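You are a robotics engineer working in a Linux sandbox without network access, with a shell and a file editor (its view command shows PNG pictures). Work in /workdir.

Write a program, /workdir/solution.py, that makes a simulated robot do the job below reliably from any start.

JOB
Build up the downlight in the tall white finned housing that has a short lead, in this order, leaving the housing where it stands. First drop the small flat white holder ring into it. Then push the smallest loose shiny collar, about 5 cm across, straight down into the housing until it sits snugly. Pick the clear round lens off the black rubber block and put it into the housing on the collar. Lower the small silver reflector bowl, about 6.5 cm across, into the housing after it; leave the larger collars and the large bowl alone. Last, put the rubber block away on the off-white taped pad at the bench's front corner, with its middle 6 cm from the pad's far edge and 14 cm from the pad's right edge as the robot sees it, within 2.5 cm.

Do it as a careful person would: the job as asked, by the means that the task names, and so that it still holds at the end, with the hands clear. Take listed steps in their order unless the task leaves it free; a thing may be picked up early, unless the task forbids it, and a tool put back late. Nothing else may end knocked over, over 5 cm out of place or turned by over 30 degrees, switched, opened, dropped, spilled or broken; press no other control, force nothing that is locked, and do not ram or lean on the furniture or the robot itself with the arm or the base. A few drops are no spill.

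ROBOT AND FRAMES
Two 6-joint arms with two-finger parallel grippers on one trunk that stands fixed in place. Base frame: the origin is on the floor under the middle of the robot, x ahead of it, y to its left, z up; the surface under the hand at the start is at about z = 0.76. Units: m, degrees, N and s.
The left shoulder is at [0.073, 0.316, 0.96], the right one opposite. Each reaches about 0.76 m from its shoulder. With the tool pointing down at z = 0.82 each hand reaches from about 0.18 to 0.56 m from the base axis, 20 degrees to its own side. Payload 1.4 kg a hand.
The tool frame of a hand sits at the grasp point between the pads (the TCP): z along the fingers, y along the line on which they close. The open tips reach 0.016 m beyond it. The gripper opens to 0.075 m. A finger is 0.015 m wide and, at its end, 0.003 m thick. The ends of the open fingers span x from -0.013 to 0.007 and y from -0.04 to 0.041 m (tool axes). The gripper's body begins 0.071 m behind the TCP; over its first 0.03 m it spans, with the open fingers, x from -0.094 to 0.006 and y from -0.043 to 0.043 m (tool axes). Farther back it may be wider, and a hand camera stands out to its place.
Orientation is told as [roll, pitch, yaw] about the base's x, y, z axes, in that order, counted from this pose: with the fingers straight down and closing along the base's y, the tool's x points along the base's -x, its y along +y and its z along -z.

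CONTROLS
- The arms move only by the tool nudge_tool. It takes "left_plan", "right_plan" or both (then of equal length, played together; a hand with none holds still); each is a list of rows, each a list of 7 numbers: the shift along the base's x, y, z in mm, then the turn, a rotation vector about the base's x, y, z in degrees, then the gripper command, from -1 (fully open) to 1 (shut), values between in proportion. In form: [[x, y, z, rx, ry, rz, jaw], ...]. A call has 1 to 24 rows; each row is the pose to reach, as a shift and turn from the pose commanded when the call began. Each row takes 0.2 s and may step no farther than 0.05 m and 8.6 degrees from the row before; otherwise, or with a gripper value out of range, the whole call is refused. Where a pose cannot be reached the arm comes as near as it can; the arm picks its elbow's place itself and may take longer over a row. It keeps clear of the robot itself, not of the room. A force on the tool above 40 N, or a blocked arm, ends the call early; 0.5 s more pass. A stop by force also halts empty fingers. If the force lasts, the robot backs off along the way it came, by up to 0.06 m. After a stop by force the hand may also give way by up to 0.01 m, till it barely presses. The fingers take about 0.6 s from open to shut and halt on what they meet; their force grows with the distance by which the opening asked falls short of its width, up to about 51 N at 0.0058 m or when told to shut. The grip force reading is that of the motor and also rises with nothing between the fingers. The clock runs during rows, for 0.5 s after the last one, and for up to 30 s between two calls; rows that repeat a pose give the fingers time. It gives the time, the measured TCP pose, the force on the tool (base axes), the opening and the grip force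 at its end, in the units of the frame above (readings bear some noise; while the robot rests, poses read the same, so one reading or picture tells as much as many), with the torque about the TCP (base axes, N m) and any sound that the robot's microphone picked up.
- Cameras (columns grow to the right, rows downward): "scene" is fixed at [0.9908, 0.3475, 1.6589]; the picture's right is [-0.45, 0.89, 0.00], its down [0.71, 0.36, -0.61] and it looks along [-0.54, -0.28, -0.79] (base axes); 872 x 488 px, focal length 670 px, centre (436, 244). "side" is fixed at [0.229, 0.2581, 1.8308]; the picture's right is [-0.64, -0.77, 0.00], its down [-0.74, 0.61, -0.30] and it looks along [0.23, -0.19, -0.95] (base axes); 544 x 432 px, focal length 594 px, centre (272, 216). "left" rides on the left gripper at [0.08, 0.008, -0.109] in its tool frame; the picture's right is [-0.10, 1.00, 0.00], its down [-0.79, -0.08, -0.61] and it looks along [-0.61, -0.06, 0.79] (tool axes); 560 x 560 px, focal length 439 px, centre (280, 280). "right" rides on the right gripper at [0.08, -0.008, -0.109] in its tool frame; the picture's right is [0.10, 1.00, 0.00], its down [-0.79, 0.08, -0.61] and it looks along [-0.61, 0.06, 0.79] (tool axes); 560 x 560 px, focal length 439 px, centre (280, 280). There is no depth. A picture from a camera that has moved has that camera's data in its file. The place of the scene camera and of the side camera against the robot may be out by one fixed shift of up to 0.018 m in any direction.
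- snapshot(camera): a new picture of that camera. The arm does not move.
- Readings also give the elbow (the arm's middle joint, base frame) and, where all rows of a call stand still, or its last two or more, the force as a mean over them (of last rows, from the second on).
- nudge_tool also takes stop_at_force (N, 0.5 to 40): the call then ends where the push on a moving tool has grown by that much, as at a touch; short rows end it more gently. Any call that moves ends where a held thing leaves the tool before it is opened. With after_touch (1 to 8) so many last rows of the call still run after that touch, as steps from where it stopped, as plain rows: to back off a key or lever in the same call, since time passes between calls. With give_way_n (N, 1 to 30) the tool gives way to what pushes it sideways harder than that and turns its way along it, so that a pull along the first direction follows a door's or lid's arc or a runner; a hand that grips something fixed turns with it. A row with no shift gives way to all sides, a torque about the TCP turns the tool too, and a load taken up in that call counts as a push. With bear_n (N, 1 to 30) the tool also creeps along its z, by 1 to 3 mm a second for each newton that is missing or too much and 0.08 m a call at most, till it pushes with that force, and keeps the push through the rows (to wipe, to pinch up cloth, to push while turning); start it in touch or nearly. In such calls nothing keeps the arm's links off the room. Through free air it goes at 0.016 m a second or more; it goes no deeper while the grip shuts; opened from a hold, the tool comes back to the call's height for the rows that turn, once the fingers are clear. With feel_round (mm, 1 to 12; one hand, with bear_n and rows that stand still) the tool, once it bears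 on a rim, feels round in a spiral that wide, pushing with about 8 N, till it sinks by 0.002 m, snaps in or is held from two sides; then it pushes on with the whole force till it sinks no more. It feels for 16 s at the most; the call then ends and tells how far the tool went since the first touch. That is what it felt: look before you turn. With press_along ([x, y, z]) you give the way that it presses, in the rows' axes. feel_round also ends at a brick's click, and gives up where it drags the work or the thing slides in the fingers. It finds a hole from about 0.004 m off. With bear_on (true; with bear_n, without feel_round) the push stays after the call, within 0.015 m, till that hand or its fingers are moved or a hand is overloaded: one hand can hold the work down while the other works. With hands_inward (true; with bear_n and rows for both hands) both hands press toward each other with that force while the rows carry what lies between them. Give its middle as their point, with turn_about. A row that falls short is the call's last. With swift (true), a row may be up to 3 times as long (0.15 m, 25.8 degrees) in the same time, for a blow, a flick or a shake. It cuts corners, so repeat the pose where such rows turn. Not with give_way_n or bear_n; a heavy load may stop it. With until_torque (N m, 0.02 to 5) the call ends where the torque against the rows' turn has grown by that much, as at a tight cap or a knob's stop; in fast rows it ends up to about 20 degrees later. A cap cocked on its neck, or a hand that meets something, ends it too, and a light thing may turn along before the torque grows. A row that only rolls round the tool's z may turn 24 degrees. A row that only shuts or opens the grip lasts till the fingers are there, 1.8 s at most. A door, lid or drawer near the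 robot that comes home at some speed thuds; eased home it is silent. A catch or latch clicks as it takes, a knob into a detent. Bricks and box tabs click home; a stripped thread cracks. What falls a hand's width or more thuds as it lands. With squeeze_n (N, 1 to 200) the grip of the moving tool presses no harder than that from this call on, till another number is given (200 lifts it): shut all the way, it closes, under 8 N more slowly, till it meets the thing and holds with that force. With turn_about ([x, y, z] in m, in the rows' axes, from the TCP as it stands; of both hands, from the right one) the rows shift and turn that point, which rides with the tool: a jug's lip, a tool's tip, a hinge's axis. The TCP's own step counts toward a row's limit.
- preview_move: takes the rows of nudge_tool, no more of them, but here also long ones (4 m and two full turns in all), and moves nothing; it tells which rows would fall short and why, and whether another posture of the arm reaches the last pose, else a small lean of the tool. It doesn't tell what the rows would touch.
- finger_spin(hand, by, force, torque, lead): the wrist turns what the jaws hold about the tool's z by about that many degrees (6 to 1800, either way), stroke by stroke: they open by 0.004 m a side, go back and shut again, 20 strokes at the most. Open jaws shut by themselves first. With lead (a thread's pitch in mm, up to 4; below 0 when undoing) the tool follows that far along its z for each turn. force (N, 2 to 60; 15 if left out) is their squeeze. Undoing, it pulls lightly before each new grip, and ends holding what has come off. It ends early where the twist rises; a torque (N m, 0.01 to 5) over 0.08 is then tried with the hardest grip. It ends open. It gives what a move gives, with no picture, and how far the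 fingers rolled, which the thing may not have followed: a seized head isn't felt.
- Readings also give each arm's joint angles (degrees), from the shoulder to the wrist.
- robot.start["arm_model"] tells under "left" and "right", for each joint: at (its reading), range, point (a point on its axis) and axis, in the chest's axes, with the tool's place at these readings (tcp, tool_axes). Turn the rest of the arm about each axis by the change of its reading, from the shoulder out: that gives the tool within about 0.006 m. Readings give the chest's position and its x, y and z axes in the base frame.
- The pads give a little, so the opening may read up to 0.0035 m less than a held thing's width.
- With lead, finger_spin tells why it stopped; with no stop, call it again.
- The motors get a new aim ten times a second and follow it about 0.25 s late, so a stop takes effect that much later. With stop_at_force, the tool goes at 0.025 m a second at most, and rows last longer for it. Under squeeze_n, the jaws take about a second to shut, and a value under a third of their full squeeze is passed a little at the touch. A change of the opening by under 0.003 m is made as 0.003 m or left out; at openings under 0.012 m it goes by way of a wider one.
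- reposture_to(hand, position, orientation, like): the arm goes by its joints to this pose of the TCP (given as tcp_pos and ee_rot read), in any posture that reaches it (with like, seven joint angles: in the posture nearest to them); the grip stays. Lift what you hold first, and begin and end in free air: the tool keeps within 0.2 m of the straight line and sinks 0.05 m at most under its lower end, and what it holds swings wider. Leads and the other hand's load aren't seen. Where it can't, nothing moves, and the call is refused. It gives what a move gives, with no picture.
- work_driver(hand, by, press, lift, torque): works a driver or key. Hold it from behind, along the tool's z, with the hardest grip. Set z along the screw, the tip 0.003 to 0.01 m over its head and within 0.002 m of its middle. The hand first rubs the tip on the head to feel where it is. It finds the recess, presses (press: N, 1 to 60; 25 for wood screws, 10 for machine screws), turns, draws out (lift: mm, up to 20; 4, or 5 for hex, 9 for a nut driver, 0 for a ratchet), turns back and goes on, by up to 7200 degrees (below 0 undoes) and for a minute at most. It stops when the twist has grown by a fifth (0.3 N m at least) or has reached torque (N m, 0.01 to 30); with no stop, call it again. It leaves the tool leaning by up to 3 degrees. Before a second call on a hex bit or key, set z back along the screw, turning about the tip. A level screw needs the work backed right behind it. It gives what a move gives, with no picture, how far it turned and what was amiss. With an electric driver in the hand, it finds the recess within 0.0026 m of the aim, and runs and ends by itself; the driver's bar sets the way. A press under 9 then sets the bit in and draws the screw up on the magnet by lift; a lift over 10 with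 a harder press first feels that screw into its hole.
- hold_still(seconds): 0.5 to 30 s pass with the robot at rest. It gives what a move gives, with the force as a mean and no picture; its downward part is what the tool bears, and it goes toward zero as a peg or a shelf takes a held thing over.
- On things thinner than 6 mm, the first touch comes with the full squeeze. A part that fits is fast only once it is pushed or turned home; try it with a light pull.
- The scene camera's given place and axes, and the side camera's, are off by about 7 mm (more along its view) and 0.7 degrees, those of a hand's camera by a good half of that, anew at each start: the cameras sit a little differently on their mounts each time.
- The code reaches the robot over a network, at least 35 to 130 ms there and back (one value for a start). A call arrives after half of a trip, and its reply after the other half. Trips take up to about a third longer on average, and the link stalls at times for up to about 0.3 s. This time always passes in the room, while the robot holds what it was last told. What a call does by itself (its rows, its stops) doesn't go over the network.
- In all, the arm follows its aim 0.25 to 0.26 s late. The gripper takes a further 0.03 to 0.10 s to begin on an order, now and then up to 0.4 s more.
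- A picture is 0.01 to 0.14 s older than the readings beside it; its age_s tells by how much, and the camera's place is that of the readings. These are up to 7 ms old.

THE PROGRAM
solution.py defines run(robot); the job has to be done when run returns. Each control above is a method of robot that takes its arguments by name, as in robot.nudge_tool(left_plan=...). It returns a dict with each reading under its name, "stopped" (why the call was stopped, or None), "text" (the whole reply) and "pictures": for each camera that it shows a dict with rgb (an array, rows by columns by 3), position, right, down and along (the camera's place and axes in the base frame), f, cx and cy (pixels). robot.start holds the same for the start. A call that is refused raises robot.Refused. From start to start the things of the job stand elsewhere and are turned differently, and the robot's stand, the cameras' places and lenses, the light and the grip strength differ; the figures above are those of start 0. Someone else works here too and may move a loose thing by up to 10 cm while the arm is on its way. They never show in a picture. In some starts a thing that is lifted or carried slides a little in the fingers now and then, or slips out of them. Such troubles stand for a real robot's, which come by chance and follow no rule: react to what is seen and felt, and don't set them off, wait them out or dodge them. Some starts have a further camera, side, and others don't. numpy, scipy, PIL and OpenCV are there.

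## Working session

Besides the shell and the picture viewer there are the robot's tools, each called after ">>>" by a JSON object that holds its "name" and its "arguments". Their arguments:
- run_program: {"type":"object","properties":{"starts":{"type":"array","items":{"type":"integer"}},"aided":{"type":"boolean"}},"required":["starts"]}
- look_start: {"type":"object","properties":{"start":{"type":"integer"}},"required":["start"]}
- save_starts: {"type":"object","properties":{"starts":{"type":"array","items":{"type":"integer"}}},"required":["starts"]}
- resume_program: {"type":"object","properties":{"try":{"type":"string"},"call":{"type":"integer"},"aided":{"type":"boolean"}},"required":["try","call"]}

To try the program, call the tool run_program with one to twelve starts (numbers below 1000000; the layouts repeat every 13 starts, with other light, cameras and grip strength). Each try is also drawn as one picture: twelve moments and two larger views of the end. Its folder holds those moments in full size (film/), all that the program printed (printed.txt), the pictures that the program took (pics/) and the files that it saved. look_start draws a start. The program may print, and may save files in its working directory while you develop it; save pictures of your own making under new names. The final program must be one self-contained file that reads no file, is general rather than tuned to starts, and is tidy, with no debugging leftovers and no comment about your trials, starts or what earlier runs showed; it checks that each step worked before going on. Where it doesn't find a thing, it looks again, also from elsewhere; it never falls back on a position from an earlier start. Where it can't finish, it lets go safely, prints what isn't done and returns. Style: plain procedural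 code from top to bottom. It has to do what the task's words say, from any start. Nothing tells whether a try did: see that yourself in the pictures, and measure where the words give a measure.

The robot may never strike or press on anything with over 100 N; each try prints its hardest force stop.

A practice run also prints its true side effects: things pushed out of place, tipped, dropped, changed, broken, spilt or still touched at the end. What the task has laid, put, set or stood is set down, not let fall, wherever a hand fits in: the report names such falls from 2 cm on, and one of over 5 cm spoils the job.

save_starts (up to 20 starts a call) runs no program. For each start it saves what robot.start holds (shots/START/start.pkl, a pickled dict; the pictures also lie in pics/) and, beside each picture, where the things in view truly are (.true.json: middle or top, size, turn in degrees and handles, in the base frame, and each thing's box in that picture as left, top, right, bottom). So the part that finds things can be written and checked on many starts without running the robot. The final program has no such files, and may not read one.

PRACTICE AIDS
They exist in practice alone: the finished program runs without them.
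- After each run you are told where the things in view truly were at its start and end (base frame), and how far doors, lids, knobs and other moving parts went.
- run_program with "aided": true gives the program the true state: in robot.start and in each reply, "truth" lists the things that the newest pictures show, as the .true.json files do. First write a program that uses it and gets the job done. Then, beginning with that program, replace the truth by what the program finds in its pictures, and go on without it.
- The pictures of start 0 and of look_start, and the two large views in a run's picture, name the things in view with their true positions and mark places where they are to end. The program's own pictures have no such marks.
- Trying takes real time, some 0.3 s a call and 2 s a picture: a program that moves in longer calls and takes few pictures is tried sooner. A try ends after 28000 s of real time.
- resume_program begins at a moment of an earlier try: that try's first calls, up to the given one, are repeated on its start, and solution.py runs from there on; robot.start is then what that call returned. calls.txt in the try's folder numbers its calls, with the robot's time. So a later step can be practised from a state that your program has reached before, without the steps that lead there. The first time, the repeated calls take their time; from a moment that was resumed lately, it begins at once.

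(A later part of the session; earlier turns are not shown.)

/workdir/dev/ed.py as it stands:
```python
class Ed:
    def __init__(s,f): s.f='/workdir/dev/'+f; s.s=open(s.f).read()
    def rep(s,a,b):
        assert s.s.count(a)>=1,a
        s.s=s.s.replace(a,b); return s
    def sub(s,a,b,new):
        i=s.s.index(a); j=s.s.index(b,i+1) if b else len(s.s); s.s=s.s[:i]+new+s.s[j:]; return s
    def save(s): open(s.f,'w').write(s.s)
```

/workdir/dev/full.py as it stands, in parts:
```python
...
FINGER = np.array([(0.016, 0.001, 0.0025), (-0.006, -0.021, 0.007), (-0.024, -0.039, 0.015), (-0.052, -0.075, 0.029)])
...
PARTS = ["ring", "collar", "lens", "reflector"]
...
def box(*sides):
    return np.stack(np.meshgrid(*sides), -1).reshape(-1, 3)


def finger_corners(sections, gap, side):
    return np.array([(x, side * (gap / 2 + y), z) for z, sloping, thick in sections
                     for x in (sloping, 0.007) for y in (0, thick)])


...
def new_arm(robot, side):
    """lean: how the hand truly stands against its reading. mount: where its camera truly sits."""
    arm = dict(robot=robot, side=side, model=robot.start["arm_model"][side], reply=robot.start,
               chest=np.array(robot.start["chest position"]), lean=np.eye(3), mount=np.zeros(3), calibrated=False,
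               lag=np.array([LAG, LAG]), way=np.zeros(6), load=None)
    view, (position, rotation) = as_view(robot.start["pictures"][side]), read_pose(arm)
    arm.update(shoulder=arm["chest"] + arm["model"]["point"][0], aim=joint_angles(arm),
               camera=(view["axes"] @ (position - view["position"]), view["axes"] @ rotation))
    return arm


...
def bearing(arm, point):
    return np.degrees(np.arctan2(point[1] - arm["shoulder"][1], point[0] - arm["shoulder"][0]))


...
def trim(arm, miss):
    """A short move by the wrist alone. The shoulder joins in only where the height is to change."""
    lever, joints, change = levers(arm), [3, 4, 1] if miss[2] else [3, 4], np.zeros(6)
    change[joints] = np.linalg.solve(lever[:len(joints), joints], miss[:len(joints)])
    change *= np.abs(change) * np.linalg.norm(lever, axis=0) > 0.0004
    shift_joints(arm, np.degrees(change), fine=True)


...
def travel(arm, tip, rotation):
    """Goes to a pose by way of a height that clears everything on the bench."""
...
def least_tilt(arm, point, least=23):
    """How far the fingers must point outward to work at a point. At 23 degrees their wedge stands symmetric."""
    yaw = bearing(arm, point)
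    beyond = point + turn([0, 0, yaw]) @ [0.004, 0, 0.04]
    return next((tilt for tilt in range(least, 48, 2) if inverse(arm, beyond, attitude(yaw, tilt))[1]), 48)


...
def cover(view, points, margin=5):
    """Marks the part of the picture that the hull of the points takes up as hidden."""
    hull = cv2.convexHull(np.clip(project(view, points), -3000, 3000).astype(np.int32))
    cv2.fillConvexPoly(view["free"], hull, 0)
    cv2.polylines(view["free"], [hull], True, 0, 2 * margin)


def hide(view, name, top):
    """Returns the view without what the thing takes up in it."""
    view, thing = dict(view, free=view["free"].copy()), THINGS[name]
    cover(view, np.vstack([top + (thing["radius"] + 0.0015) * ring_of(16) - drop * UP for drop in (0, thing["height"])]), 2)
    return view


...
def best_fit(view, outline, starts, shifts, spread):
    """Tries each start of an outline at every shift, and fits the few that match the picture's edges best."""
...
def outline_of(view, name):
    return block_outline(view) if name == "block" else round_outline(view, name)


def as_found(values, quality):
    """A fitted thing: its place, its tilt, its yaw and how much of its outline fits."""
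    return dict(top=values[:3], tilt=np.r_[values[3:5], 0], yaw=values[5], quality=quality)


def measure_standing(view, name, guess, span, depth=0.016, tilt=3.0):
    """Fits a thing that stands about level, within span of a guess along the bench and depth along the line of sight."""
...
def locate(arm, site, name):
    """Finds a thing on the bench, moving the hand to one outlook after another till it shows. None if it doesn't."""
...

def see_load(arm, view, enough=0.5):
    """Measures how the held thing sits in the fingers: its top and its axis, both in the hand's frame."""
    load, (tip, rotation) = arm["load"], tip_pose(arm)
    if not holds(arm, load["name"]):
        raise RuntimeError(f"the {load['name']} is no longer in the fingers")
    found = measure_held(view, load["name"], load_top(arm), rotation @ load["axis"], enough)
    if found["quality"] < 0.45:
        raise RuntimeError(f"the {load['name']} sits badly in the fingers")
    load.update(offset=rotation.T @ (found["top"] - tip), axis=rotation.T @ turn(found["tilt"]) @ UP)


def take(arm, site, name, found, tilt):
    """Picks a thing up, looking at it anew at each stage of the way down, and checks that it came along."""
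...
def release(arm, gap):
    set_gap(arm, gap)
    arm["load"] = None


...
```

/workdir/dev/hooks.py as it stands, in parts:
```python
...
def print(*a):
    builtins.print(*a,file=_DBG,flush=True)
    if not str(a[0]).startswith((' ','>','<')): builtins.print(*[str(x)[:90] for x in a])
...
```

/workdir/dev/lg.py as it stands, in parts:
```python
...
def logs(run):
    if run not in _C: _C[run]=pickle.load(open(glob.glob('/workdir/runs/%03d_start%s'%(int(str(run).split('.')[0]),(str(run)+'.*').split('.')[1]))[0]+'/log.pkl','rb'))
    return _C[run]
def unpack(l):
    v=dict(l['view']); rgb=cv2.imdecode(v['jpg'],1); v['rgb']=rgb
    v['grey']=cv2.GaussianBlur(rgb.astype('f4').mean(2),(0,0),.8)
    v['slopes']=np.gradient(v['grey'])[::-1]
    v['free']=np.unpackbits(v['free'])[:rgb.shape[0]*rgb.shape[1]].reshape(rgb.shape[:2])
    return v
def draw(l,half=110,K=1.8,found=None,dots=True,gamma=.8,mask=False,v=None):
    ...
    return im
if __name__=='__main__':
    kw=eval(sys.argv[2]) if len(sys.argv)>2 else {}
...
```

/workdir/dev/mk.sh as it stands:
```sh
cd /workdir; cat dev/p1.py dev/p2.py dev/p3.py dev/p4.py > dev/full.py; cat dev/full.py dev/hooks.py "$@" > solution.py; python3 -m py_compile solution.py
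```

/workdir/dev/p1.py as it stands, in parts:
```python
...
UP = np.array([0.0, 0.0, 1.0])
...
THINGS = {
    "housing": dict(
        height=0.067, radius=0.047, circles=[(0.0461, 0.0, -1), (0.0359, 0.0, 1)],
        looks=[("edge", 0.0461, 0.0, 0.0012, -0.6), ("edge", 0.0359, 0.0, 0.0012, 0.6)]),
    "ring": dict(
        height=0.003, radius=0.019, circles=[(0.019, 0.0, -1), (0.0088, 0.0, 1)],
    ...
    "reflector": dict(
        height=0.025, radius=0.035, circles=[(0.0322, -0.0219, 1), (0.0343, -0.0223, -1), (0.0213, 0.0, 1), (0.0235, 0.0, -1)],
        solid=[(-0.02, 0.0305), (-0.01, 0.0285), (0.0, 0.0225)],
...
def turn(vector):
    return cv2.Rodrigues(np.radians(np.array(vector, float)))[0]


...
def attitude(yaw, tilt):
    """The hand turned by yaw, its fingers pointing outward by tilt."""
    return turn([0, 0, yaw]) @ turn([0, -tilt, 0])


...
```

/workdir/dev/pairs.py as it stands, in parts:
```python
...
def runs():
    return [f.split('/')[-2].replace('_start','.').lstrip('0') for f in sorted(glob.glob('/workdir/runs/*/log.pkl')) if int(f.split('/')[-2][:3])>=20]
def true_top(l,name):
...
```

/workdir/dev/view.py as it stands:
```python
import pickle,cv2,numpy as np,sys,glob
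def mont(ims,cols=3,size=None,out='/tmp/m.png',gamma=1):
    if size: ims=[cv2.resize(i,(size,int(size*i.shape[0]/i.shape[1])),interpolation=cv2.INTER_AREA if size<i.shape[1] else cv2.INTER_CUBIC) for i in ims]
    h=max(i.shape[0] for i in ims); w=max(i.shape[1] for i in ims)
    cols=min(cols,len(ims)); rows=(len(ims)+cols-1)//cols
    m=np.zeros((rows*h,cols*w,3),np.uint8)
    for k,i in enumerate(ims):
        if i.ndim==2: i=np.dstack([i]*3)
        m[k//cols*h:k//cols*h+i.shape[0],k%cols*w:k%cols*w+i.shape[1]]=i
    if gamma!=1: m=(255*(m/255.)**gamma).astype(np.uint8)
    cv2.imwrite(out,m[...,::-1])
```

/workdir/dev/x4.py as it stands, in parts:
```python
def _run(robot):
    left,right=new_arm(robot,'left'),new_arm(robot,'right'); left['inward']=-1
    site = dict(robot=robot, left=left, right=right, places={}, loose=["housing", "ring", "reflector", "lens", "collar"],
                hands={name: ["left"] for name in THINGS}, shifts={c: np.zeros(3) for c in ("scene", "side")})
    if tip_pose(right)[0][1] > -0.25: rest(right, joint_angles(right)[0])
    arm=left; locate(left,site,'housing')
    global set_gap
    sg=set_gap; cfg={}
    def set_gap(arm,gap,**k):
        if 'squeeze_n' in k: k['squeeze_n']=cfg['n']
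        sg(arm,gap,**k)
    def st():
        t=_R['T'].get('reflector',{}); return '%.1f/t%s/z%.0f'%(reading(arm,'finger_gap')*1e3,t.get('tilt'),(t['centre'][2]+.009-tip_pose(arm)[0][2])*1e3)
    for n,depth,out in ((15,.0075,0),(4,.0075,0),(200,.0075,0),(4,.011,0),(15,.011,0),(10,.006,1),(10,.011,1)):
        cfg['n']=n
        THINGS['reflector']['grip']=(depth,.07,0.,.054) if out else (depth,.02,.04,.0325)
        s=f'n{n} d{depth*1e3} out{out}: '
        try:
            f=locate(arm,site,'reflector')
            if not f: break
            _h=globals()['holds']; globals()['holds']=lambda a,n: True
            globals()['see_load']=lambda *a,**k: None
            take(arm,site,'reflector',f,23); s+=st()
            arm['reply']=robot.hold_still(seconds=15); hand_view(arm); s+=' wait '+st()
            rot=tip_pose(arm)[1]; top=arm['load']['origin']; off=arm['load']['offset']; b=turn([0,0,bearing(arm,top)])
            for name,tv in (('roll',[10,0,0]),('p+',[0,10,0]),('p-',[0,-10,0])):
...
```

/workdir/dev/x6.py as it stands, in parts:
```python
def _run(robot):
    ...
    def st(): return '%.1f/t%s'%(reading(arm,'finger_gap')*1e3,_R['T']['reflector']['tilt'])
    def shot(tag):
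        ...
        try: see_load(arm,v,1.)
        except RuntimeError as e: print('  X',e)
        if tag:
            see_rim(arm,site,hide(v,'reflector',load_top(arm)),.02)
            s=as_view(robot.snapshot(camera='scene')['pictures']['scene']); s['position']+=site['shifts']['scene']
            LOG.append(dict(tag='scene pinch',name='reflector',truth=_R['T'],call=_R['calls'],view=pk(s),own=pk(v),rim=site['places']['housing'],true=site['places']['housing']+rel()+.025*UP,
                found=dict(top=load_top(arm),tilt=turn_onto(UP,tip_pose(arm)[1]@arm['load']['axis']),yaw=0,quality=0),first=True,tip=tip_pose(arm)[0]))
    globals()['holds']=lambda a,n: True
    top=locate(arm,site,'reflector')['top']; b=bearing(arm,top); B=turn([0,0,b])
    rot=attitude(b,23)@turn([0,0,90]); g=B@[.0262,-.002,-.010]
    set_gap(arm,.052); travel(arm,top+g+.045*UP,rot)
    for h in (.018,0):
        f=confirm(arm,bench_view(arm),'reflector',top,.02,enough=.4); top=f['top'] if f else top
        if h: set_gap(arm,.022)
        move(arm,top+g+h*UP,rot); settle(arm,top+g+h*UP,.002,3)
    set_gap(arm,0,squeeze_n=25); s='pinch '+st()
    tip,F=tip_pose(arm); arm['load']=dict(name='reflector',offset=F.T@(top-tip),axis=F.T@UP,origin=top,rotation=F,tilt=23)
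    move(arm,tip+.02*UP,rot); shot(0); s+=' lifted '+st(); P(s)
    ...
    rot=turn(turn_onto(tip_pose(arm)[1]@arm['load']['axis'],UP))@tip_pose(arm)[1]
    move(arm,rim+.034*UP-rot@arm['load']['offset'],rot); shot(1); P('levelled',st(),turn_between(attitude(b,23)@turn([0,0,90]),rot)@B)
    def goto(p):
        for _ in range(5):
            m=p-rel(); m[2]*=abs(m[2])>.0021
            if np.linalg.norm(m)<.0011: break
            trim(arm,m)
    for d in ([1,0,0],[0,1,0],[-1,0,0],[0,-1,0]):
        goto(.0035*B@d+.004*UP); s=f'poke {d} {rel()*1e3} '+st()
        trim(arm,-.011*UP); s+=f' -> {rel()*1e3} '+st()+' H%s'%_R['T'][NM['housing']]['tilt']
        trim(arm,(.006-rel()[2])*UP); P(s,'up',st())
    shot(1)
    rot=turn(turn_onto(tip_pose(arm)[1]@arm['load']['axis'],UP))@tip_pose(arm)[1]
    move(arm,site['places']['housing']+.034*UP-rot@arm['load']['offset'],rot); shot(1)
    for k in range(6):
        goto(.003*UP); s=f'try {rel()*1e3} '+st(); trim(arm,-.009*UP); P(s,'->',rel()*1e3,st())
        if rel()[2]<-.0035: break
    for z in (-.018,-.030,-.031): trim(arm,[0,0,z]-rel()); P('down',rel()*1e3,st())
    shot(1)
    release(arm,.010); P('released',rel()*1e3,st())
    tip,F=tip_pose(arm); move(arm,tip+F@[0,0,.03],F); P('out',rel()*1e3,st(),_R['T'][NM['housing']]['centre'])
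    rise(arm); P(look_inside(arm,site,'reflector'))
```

View /tmp/m.png

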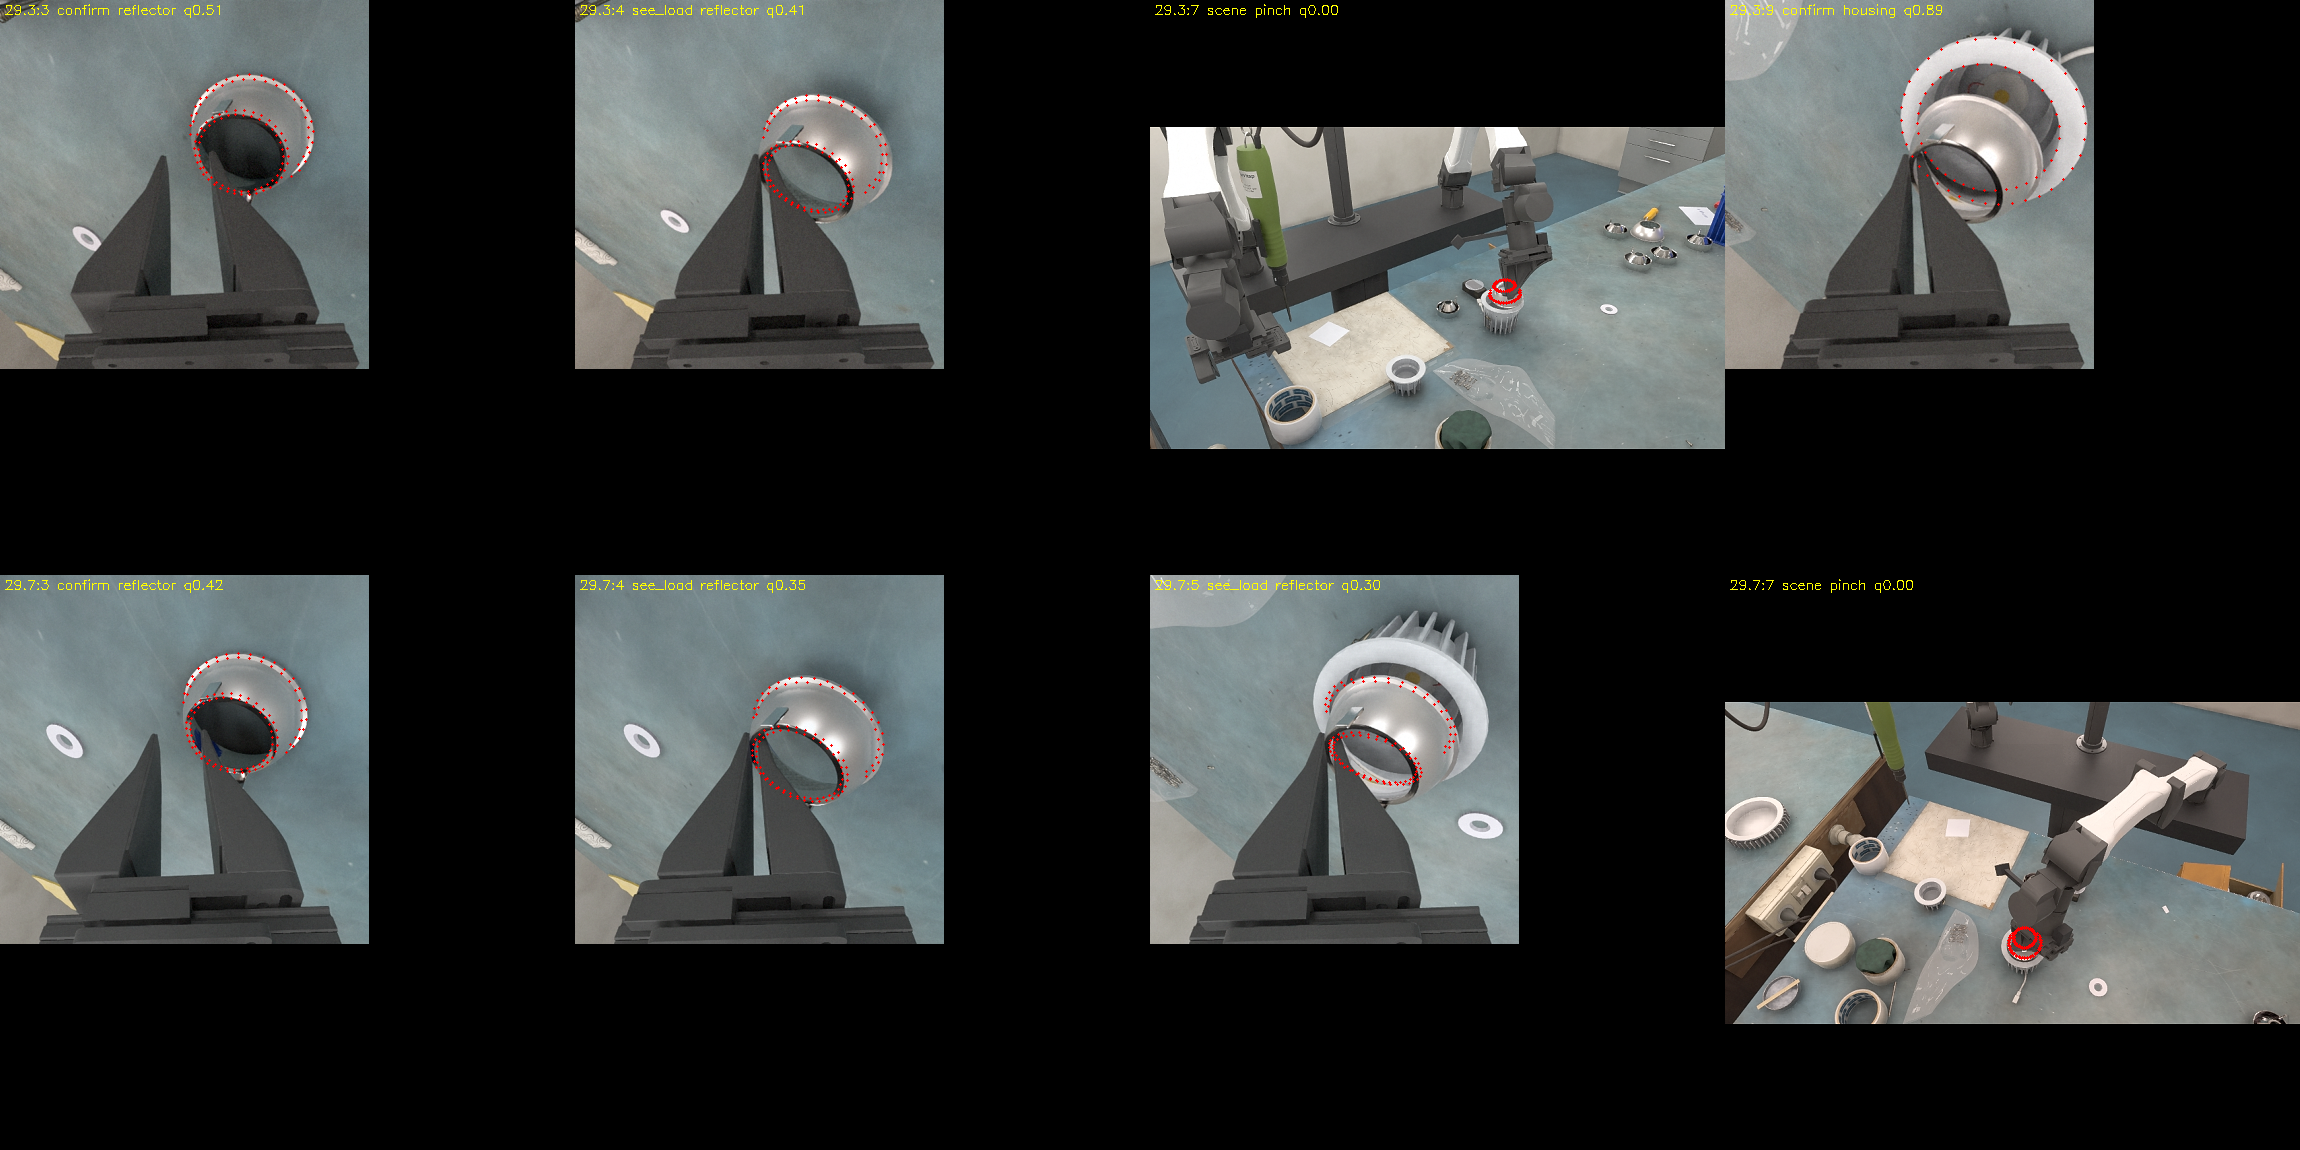

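```bash
cd /workdir; python3 - <<'E'
import sys; sys.path.insert(0,'/workdir/dev')
from ed import Ed
Ed('p1.py').rep("(0.0213, 0.0, 1), (0.0235, 0.0, -1)]","(0.0213, 0.0, 0), (0.0235, 0.0, 0)]").save()
s=open('/workdir/dev/x6.py').read()
a=s.index("    top=locate(arm,site,'reflector')"); b=s.index("    def goto(p)")
s=s[:a]+'''    global set_gap
    sg=set_gap
    def set_gap(arm,gap,**k):
        if 'squeeze_n' in k: k['squeeze_n']=200
        sg(arm,gap,**k)
    THINGS['reflector']['grip']=(.009,.02,.041,.0325)
    rim=site['places']['housing']; b=bearing(arm,rim); B=turn([0,0,b]); tilt=least_tilt(arm,rim)
    take(arm,site,'reflector',locate(arm,site,'reflector'),tilt); P('lifted',st())
    rot=attitude(b,tilt)
    travel(arm,rim+.04*UP-rot@arm['load']['offset'],rot); shot(1)
    lag=arm['lag'].copy()
'''+s[b:]
s=s.replace("            trim(arm,m)","            arm['lag']=lag.copy(); trim(arm,m)").replace("release(arm,.010)","release(arm,.02)").replace("F@[0,0,.03]",".03*UP").replace("attitude(b,23)@turn([0,0,90])","attitude(b,tilt)").replace(".0035*B@d",".003*B@d")
open('/workdir/dev/x7.py','w').write(s)
E
sh dev/mk.sh dev/x7.py
```

```text
(no output)
```

>>> {"name": "run_program", "arguments": {"starts": [3,7,10], "aided": true}}

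```text
start 3: the program ran to its end; ended at 54 s after 68 calls; force stops 0; side effects: none; picture: runs/030_start3/film.png
truly, at the start (base frame, m): holder ring middle [0.587, 0.343, 0.762], turned 147.0 degrees; downlight housing middle [0.467, 0.103, 0.794], turned -89.0 degrees; reflector collar middle [0.36, 0.04, 0.774], turned -90.0 degrees; first housing mouth top [0.467, 0.103, 0.775], turned -81.0 degrees; lens middle [0.34, 0.14, 0.785], turned -90.0 degrees; reflector middle [0.38, 0.24, 0.776], turned -90.0 degrees; rubber block middle [0.34, 0.14, 0.772], turned -90.0 degrees; taped work pad top [0.334, -0.182, 0.762], turned -90.0 degrees; right driver bit middle [0.325, -0.305, 0.917], turned to -0.0 degrees (shut 0.0, open 360.0); tape roll middle [0.449, -0.368, 0.786], turned -90.0 degrees; right torque collar middle [0.325, -0.305, 0.971], turned to 60.0 degrees (shut 0.0, open 200.0); right start lever middle [0.338, -0.326, 1.057], turned to -0.0 degrees (shut 0.0, open 4.0); LED test bulb middle [0.367, -0.501, 0.69], turned 0.0 degrees; electric screwdriver middle [0.326, -0.305, 1.085], turned -60.0 degrees; rail light plug middle [0.504, -0.511, 0.701], turned 180.0 degrees; tissue paper middle [0.264, -0.215, 0.762], its own corners [[0.224, -0.196, 0.762], [0.245, -0.255, 0.762], [0.303, -0.233, 0.762], [0.282, -0.175, 0.762]], 100% lying open
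truly, at the end (base frame, m): holder ring middle [0.587, 0.343, 0.762], turned 147.0 degrees; downlight housing middle [0.467, 0.103, 0.794], turned -89.0 degrees; reflector collar middle [0.36, 0.04, 0.774], turned -90.0 degrees; first housing mouth top [0.467, 0.103, 0.775], turned -81.0 degrees; lens middle [0.34, 0.14, 0.785], turned -90.0 degrees; reflector middle [0.468, 0.103, 0.812], turned -105.0 degrees; rubber block middle [0.34, 0.14, 0.772], turned -90.0 degrees; taped work pad top [0.334, -0.182, 0.762], turned -90.0 degrees; right driver bit middle [0.325, -0.305, 0.917], turned to -0.0 degrees (shut 0.0, open 360.0); tape roll middle [0.449, -0.368, 0.786], turned -90.0 degrees; right torque collar middle [0.325, -0.305, 0.971], turned to 60.0 degrees (shut 0.0, open 200.0); downlight lead middle [0.418, 0.105, 0.764]; right start lever middle [0.338, -0.326, 1.057], turned to -0.0 degrees (shut 0.0, open 4.0); lead connector middle [0.382, 0.121, 0.763], turned -119.0 degrees; LED test bulb middle [0.367, -0.501, 0.69], turned 0.0 degrees; screw bag middle [0.622, -0.061, 0.784]
truly, parts that move: right driver bit turns from 0 (shut) to 360 (open) degrees: -0 at the start, -0 to -0 on the way, -0 at the end; right torque collar turns from 0 (shut) to 200 (open) degrees: 60 at the start, 60 to 60 on the way, 60 at the end; right start lever turns from 0 (shut) to 4 (open) degrees: -0 at the start, -0 to -0 on the way, -0 at the end
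lifted 31.5/t1
poke [1, 0, 0] [ 2.  -1.   2.8] 31.5/t2 -> [ 2.  -2.  -0.2] 31.5/t2 H1 up 31.5/t2
poke [0, 1, 0] [2.  3.  3.8] 31.5/t1 -> [3.  3.  1.8] 31.5/t1 H0 up 31.8/t1
poke [-1, 0, 0] [-4.   1.   3.8] 31.8/t1 -> [-2.   1.   0.8] 31.8/t1 H0 up 31.8/t1
poke [0, -1, 0] [-2.  -3.   5.8] 31.8/t2 -> [-1.  -4.   0.8] 31.8/t2 H0 up 31.8/t2
try [-1.   0.   4.8] 32.1/t1 -> [-1.   0.   0.8] 32.1/t0
try [0.  0.  2.8] 32.1/t1 -> [ 0.   0.  -4.2] 32.1/t0
down [  0.    0.  -18.2] 32.1/t1
down [  0.    0.  -30.2] 32.1/t2
down [  0.    0.  -30.2] 32.1/t2
released [  1.    0.  -31.2] 20.7/t2
out [  1.    0.  -31.2] 20.7/t2 [0.467, 0.103, 0.794]
[ 0. -0. -0.]
calls 68 pics 18 real 55 s cpu 4

start 7: the program crashed; ended at 15 s after 19 calls; force stops 0; side effects: none; picture: runs/030_start7/film.png
truly, at the start (base frame, m): holder ring middle [0.6, 0.202, 0.762], turned -92.0 degrees; downlight housing middle [0.597, 0.033, 0.794], turned 115.0 degrees; reflector collar middle [0.41, -0.01, 0.774], turned -90.0 degrees; first housing mouth top [0.597, 0.033, 0.775], turned 123.0 degrees; lens middle [0.39, 0.09, 0.785], turned -90.0 degrees; reflector middle [0.43, 0.19, 0.776], turned -90.0 degrees; rubber block middle [0.39, 0.09, 0.772], turned -90.0 degrees; taped work pad top [0.384, -0.232, 0.762], turned -90.0 degrees; right torque collar middle [0.375, -0.355, 0.971], turned to 60.0 degrees (shut 0.0, open 200.0); electric screwdriver middle [0.376, -0.355, 1.085], turned -60.0 degrees; right driver bit middle [0.375, -0.355, 0.917], turned to -0.0 degrees (shut 0.0, open 360.0); tissue paper middle [0.36, 0.306, 0.762], its own corners [[0.351, 0.303, 0.764], [0.356, 0.297, 0.76], [0.369, 0.309, 0.76], [0.363, 0.315, 0.76]], 100% lying open; right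 start lever middle [0.388, -0.376, 1.057], turned to -0.0 degrees (shut 0.0, open 4.0); tissue paper middle [0.314, -0.265, 0.762], its own corners [[0.274, -0.246, 0.762], [0.295, -0.305, 0.762], [0.353, -0.283, 0.762], [0.332, -0.225, 0.762]], 100% lying open; small downlight housing middle [0.541, -0.219, 0.783], turned -90.0 degrees
truly, at the end (base frame, m): holder ring middle [0.6, 0.202, 0.762], turned -92.0 degrees; downlight housing middle [0.597, 0.033, 0.794], turned 115.0 degrees; reflector collar middle [0.41, -0.01, 0.774], turned -90.0 degrees; first housing mouth top [0.597, 0.033, 0.775], turned 123.0 degrees; lens middle [0.39, 0.09, 0.785], turned -90.0 degrees; reflector middle [0.484, 0.269, 0.776], turned -86.0 degrees; rubber block middle [0.39, 0.09, 0.772], turned -90.0 degrees; taped work pad top [0.384, -0.232, 0.762], turned -90.0 degrees; tissue paper middle [0.36, 0.306, 0.762], its own corners [[0.351, 0.303, 0.764], [0.356, 0.297, 0.76], [0.369, 0.309, 0.76], [0.363, 0.315, 0.76]], 100% lying open; electric screwdriver middle [0.376, -0.355, 1.085], turned -60.0 degrees; downlight lead middle [0.643, 0.052, 0.764]; right torque collar middle [0.375, -0.355, 0.971], turned to 60.0 degrees (shut 0.0, open 200.0); right start lever middle [0.388, -0.376, 1.057], turned to -0.0 degrees (shut 0.0, open 4.0); right driver bit middle [0.375, -0.355, 0.917], turned to -0.0 degrees (shut 0.0, open 360.0); lead connector middle [0.682, 0.052, 0.763], turned 85.0 degrees; tissue paper middle [0.314, -0.265, 0.762], its own corners [[0.274, -0.246, 0.762], [0.295, -0.305, 0.762], [0.353, -0.283, 0.762], [0.332, -0.225, 0.762]], 100% lying open
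truly, parts that move: right torque collar turns from 0 (shut) to 200 (open) degrees: 60 at the start, 60 to 60 on the way, 60 at the end; right driver bit turns from 0 (shut) to 360 (open) degrees: -0 at the start, -0 to -0 on the way, -0 at the end; right start lever turns from 0 (shut) to 4 (open) degrees: -0 at the start, -0 to -0 on the way, -0 at the end
calls 19 pics 8 real 16 s cpu 3
Traceback (most recent call last):
  File "solution.py", line 1135, in run
    try: _run(_Count(robot))
         ~~~~^^^^^^^^^^^^^^^
  File "solution.py", line 1167, in _run
    take(arm,site,'reflector',locate(arm,site,'reflector'),tilt); P('lifted',st())
    ~~~~^^^^^^^^^^^^^^^^^^^^^^^^^^^^^^^^^^^^^^^^^^^^^^^^^^^^^^^^
  File "solution.py", line 1099, in g
    try: r=f(*a,**k)
           ~^^^^^^^^
  File "solution.py", line 737, in take
    raise RuntimeError(f"the {name} is not to be seen under the hand")
RuntimeError: the reflector is not to be seen under the hand

start 10: the program ran to its end; ended at 57 s after 71 calls; force stops 0; side effects: none; picture: runs/030_start10/film.png
truly, at the start (base frame, m): holder ring middle [0.58, 0.275, 0.762], turned 167.0 degrees; downlight housing middle [0.516, 0.05, 0.794], turned 4.0 degrees; reflector collar middle [0.41, -0.01, 0.774], turned -90.0 degrees; first housing mouth top [0.516, 0.05, 0.775], turned 12.0 degrees; lens middle [0.39, 0.09, 0.785], turned -90.0 degrees; reflector middle [0.43, 0.19, 0.776], turned -90.0 degrees; rubber block middle [0.39, 0.09, 0.772], turned -90.0 degrees; taped work pad top [0.384, -0.232, 0.762], turned -90.0 degrees; right torque collar middle [0.375, -0.355, 0.971], turned to 60.0 degrees (shut 0.0, open 200.0); electric screwdriver middle [0.376, -0.355, 1.085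], turned -60.0 degrees; tissue paper middle [0.36, 0.306, 0.762], its own corners [[0.351, 0.303, 0.764], [0.356, 0.297, 0.76], [0.369, 0.308, 0.76], [0.363, 0.315, 0.76]], 100% lying open; tissue paper middle [0.314, -0.265, 0.762], its own corners [[0.274, -0.246, 0.762], [0.295, -0.305, 0.762], [0.353, -0.283, 0.762], [0.332, -0.225, 0.762]], 100% lying open; right driver bit middle [0.374, -0.355, 0.917], turned to -0.0 degrees (shut 0.0, open 360.0); large reflector collar middle [0.418, 0.652, 0.78], turned -22.0 degrees; lead connector middle [0.502, -0.036, 0.763], turned -27.0 degrees; right start lever middle [0.388, -0.376, 1.057], turned to -0.0 degrees (shut 0.0, open 4.0)
truly, at the end (base frame, m): holder ring middle [0.58, 0.275, 0.762], turned 167.0 degrees; downlight housing middle [0.516, 0.05, 0.794], turned 4.0 degrees; reflector collar middle [0.41, -0.01, 0.774], turned -90.0 degrees; first housing mouth top [0.516, 0.05, 0.775], turned 12.0 degrees; lens middle [0.39, 0.09, 0.785], turned -90.0 degrees; reflector middle [0.516, 0.049, 0.812], turned -102.0 degrees; rubber block middle [0.39, 0.09, 0.772], turned -90.0 degrees; taped work pad top [0.384, -0.232, 0.762], turned -90.0 degrees; downlight lead middle [0.517, 0.0, 0.764]; lead connector middle [0.502, -0.036, 0.763], turned -27.0 degrees; screw bag middle [0.673, -0.112, 0.783]; electric screwdriver middle [0.376, -0.355, 1.085], turned -60.0 degrees; right torque collar middle [0.375, -0.355, 0.971], turned to 60.0 degrees (shut 0.0, open 200.0); right start lever middle [0.388, -0.376, 1.057], turned to -0.0 degrees (shut 0.0, open 4.0); small downlight housing middle [0.541, -0.219, 0.783], turned -90.0 degrees; right driver bit middle [0.374, -0.355, 0.917], turned to -0.0 degrees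 (shut 0.0, open 360.0)
truly, parts that move: right torque collar turns from 0 (shut) to 200 (open) degrees: 60 at the start, 60 to 60 on the way, 60 at the end; right driver bit turns from 0 (shut) to 360 (open) degrees: -0 at the start, -0 to -0 on the way, -0 at the end; right start lever turns from 0 (shut) to 4 (open) degrees: -0 at the start, -0 to -0 on the way, -0 at the end
lifted 33.0/t2
poke [1, 0, 0] [ 2.  -1.   0.8] 33.1/t2 -> [ 4.  -2.   0.8] 33.1/t1 H2 up 33.1/t2
poke [0, 1, 0] [2.  2.  3.8] 33.1/t2 -> [3.  1.  0.8] 33.1/t2 H1 up 33.1/t2
poke [-1, 0, 0] [-3.   2.   5.8] 33.1/t2 -> [ 0.   1.  -0.2] 33.1/t2 H0 up 33.1/t2
poke [0, -1, 0] [-2.  -3.   3.8] 33.1/t1 -> [-1.  -5.   0.8] 33.1/t1 H1 up 33.1/t0
try [0.  0.  1.8] 33.1/t1 -> [-1.   0.  -9.2] 33.1/t1
down [  1.    0.  -17.2] 33.1/t1
down [ -1.   -1.  -29.2] 33.1/t2
down [  0.   -1.  -31.2] 33.1/t2
released [  0.   -1.  -31.2] 20.2/t2
out [  0.   -1.  -31.2] 20.2/t2 [0.516, 0.05, 0.794]
[ 0. -0. -0.]
calls 71 pics 18 real 57 s cpu 4
```

```bash
cd /workdir; cat > dev/tri.py <<'E'
from lg import *
import full
def cases(name,runs=None):
    out=[]
    for f in sorted(glob.glob('/workdir/runs/*/log.pkl')):
        r=f.split('/')[-2].replace('_start','.').lstrip('0')
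        if float(r)<28 or int(float(r))==29 or runs and int(float(r)) not in runs: continue
        L=logs(r)
        for i,l in enumerate(L):
            if l['tag'].startswith('scene') and l['name']==name: out.append((f'{r}:{i}',l,L,i))
    return out
def hand_mask(view,own):
    for side in (-1, 1):
        for k in range(len(FINGER) - 1):
            cover(view, own['tcp'] + finger_corners(FINGER[k:k + 2], own["gap"], side) @ own['tool'].T,1)
    cover(view, own['tcp'] + box([-0.094, 0.007], [-0.05, 0.05], [-0.052, -0.14]) @ own['tool'].T,1)
def tri(l,top=None):
    name=l['name']; v=unpack(l); own=l['own']; top=l['found']['top'] if top is None else top; rim=l['rim']
    v['position']=v['position'].copy()
    for span in (.012,0):
        v['free']=np.ones_like(v['free']); hand_mask(v,own)
        if span:
            h=measure_standing(hide(v,name,top),'housing',rim,span,depth=0.,tilt=.5); v['position']+=rim-h['top']
    sight=(top-own['position']); sight/=np.linalg.norm(sight)
    x,q=best_fit(v,outline_of(v,name),[np.r_[top,l['found']['tilt'][:2],0]],np.arange(-8,9)[:,None]*.001*sight,np.array([.003,.003,1e-4,1,1,1]))
    ray=x[:3]-v['position']; ray/=np.linalg.norm(ray)
    a,b=np.linalg.lstsq(np.c_[sight,-ray],x[:3]-top,rcond=None)[0]
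    miss=np.linalg.norm(top+a*sight-x[:3]-b*ray)
    return v,h,as_found(x,q),sight,a,miss
if __name__=='__main__':
    ims=[]
    for name in PARTS:
        E=[]
        for k,(lab,l,L,i) in enumerate(cases(name)):
            v,h,f,s,a,miss=tri(l); top=l['found']['top']
            # the estimate of the take, carried along in the hand's frame
            j=max(j for j in range(i) if L[j]['tag'].startswith('see_load') and L[j-1]['name']==name and L[j-1]['tag'].startswith('confirm'))
            g=l['own']['tcp']+l['own']['tool']@L[j]['view']['tool'].T@(L[j]['args'][0]-L[j]['view']['tcp'])
            e=np.array([(g-l['true'])@s,(top-l['true'])@s,(top+a*s-l['true'])@s,miss])*1e3
            if l['first']: print(name,lab,'take/held/tri/miss',e,'q %.2f hq %.2f'%(f['quality'],h['quality']))
            E.append(e)
            if l['first'] and len(ims)<6*(PARTS.index(name)+1): l['lab']=lab; ims.append(draw(l,found=f,v=v,half=42,K=2.9,mask=0,dots=True))
        E=np.array(E); print(name,len(E),E.mean(0),E.std(0))
        while len(ims)%6: ims.append(ims[-1]*0)
    mont(ims,cols=6)
E
sh dev/mk.sh; python3 dev/tri.py
```

```text
ring 28.0:7 take/held/tri/miss [-1.17  0.42  0.41  0.53] q 0.38 hq 0.91
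ring 28.10:7 take/held/tri/miss [-0.77  2.    1.42  1.44] q 0.35 hq 0.92
ring 28.3:7 take/held/tri/miss [-0.9  -0.25 -0.1   1.16] q 0.45 hq 0.69
ring 28.6:7 take/held/tri/miss [-1.96  2.51 -0.2   0.79] q 0.65 hq 0.95
ring 28.8:7 take/held/tri/miss [-2.31 -3.78 -0.    0.16] q 0.81 hq 0.92
ring 28.9:7 take/held/tri/miss [-1.99  1.36  0.96  0.39] q 0.50 hq 0.95
ring 15 [-1.49  0.76  0.35  0.57] [0.55 1.82 0.49 0.4 ]
collar 28.0:26 take/held/tri/miss [-4.58  1.09 10.82  1.61] q 0.30 hq 0.89
collar 28.10:21 take/held/tri/miss [-1.8  -0.43  0.05  0.74] q 0.26 hq 0.86
collar 28.3:30 take/held/tri/miss [-2.6  -0.04  0.23  1.05] q 0.73 hq 0.66
collar 28.6:26 take/held/tri/miss [-3.69 -2.17 -1.64  0.19] q 0.72 hq 0.97
collar 28.8:25 take/held/tri/miss [-1.65  0.23  0.39  0.53] q 0.75 hq 0.83
collar 28.9:24 take/held/tri/miss [-0.73 -2.61 -0.62  0.72] q 0.31 hq 0.77
collar 15 [-2.43  0.54  0.47  0.69] [1.13 2.21 2.85 0.46]
lens 28.10:49 take/held/tri/miss [1.52 1.93 0.99 0.31] q 0.39 hq 0.92
lens 28.3:62 take/held/tri/miss [0.61 3.19 0.29 0.78] q 0.58 hq 0.68
lens 28.6:47 take/held/tri/miss [0.95 2.92 0.73 0.47] q 0.58 hq 0.93
lens 28.8:47 take/held/tri/miss [0.88 1.37 0.62 0.33] q 0.72 hq 0.94
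lens 28.9:40 take/held/tri/miss [0.61 1.39 0.65 0.34] q 0.46 hq 0.95
lens 13 [0.73 1.   0.53 0.38] [0.43 1.39 0.41 0.3 ]
reflector 28.10:62 take/held/tri/miss [ 0.06 -0.55  0.97  0.38] q 0.50 hq 0.89
reflector 28.3:76 take/held/tri/miss [-4.51 -1.2  -3.19  0.42] q 0.52 hq 0.56
reflector 28.6:63 take/held/tri/miss [2.04 0.44 0.59 0.52] q 0.65 hq 0.89
reflector 28.8:66 take/held/tri/miss [ 1.06 -0.39  1.53  0.95] q 0.59 hq 0.76
reflector 28.9:69 take/held/tri/miss [1.57 0.34 0.75 0.84] q 0.70 hq 0.90
reflector 30.10:7 take/held/tri/miss [-0.92 -1.71  0.28  1.46] q 0.56 hq 0.89
reflector 30.10:10 take/held/tri/miss [-0.22 -0.94  0.74  0.44] q 0.55 hq 0.97
reflector 30.10:13 take/held/tri/miss [-0.2  -0.95  2.69  0.53] q 0.47 hq 0.86
reflector 30.10:16 take/held/tri/miss [1.13 0.09 5.84 1.4 ] q 0.26 hq 0.21
reflector 30.3:7 take/held/tri/miss [-0.1  -1.29  0.34  0.46] q 0.55 hq 0.60
reflector 30.3:10 take/held/tri/miss [ 3.13  1.63 -0.28  0.27] q 0.49 hq 0.72
reflector 30.3:13 take/held/tri/miss [ 1.35 -1.19  1.02  0.31] q 0.44 hq 0.64
reflector 30.3:16 take/held/tri/miss [ 1.43 -0.97  1.57  1.45] q 0.34 hq 0.54
reflector 21 [ 0.36 -0.37  0.67  0.61] [1.77 0.83 1.66 0.41]
```

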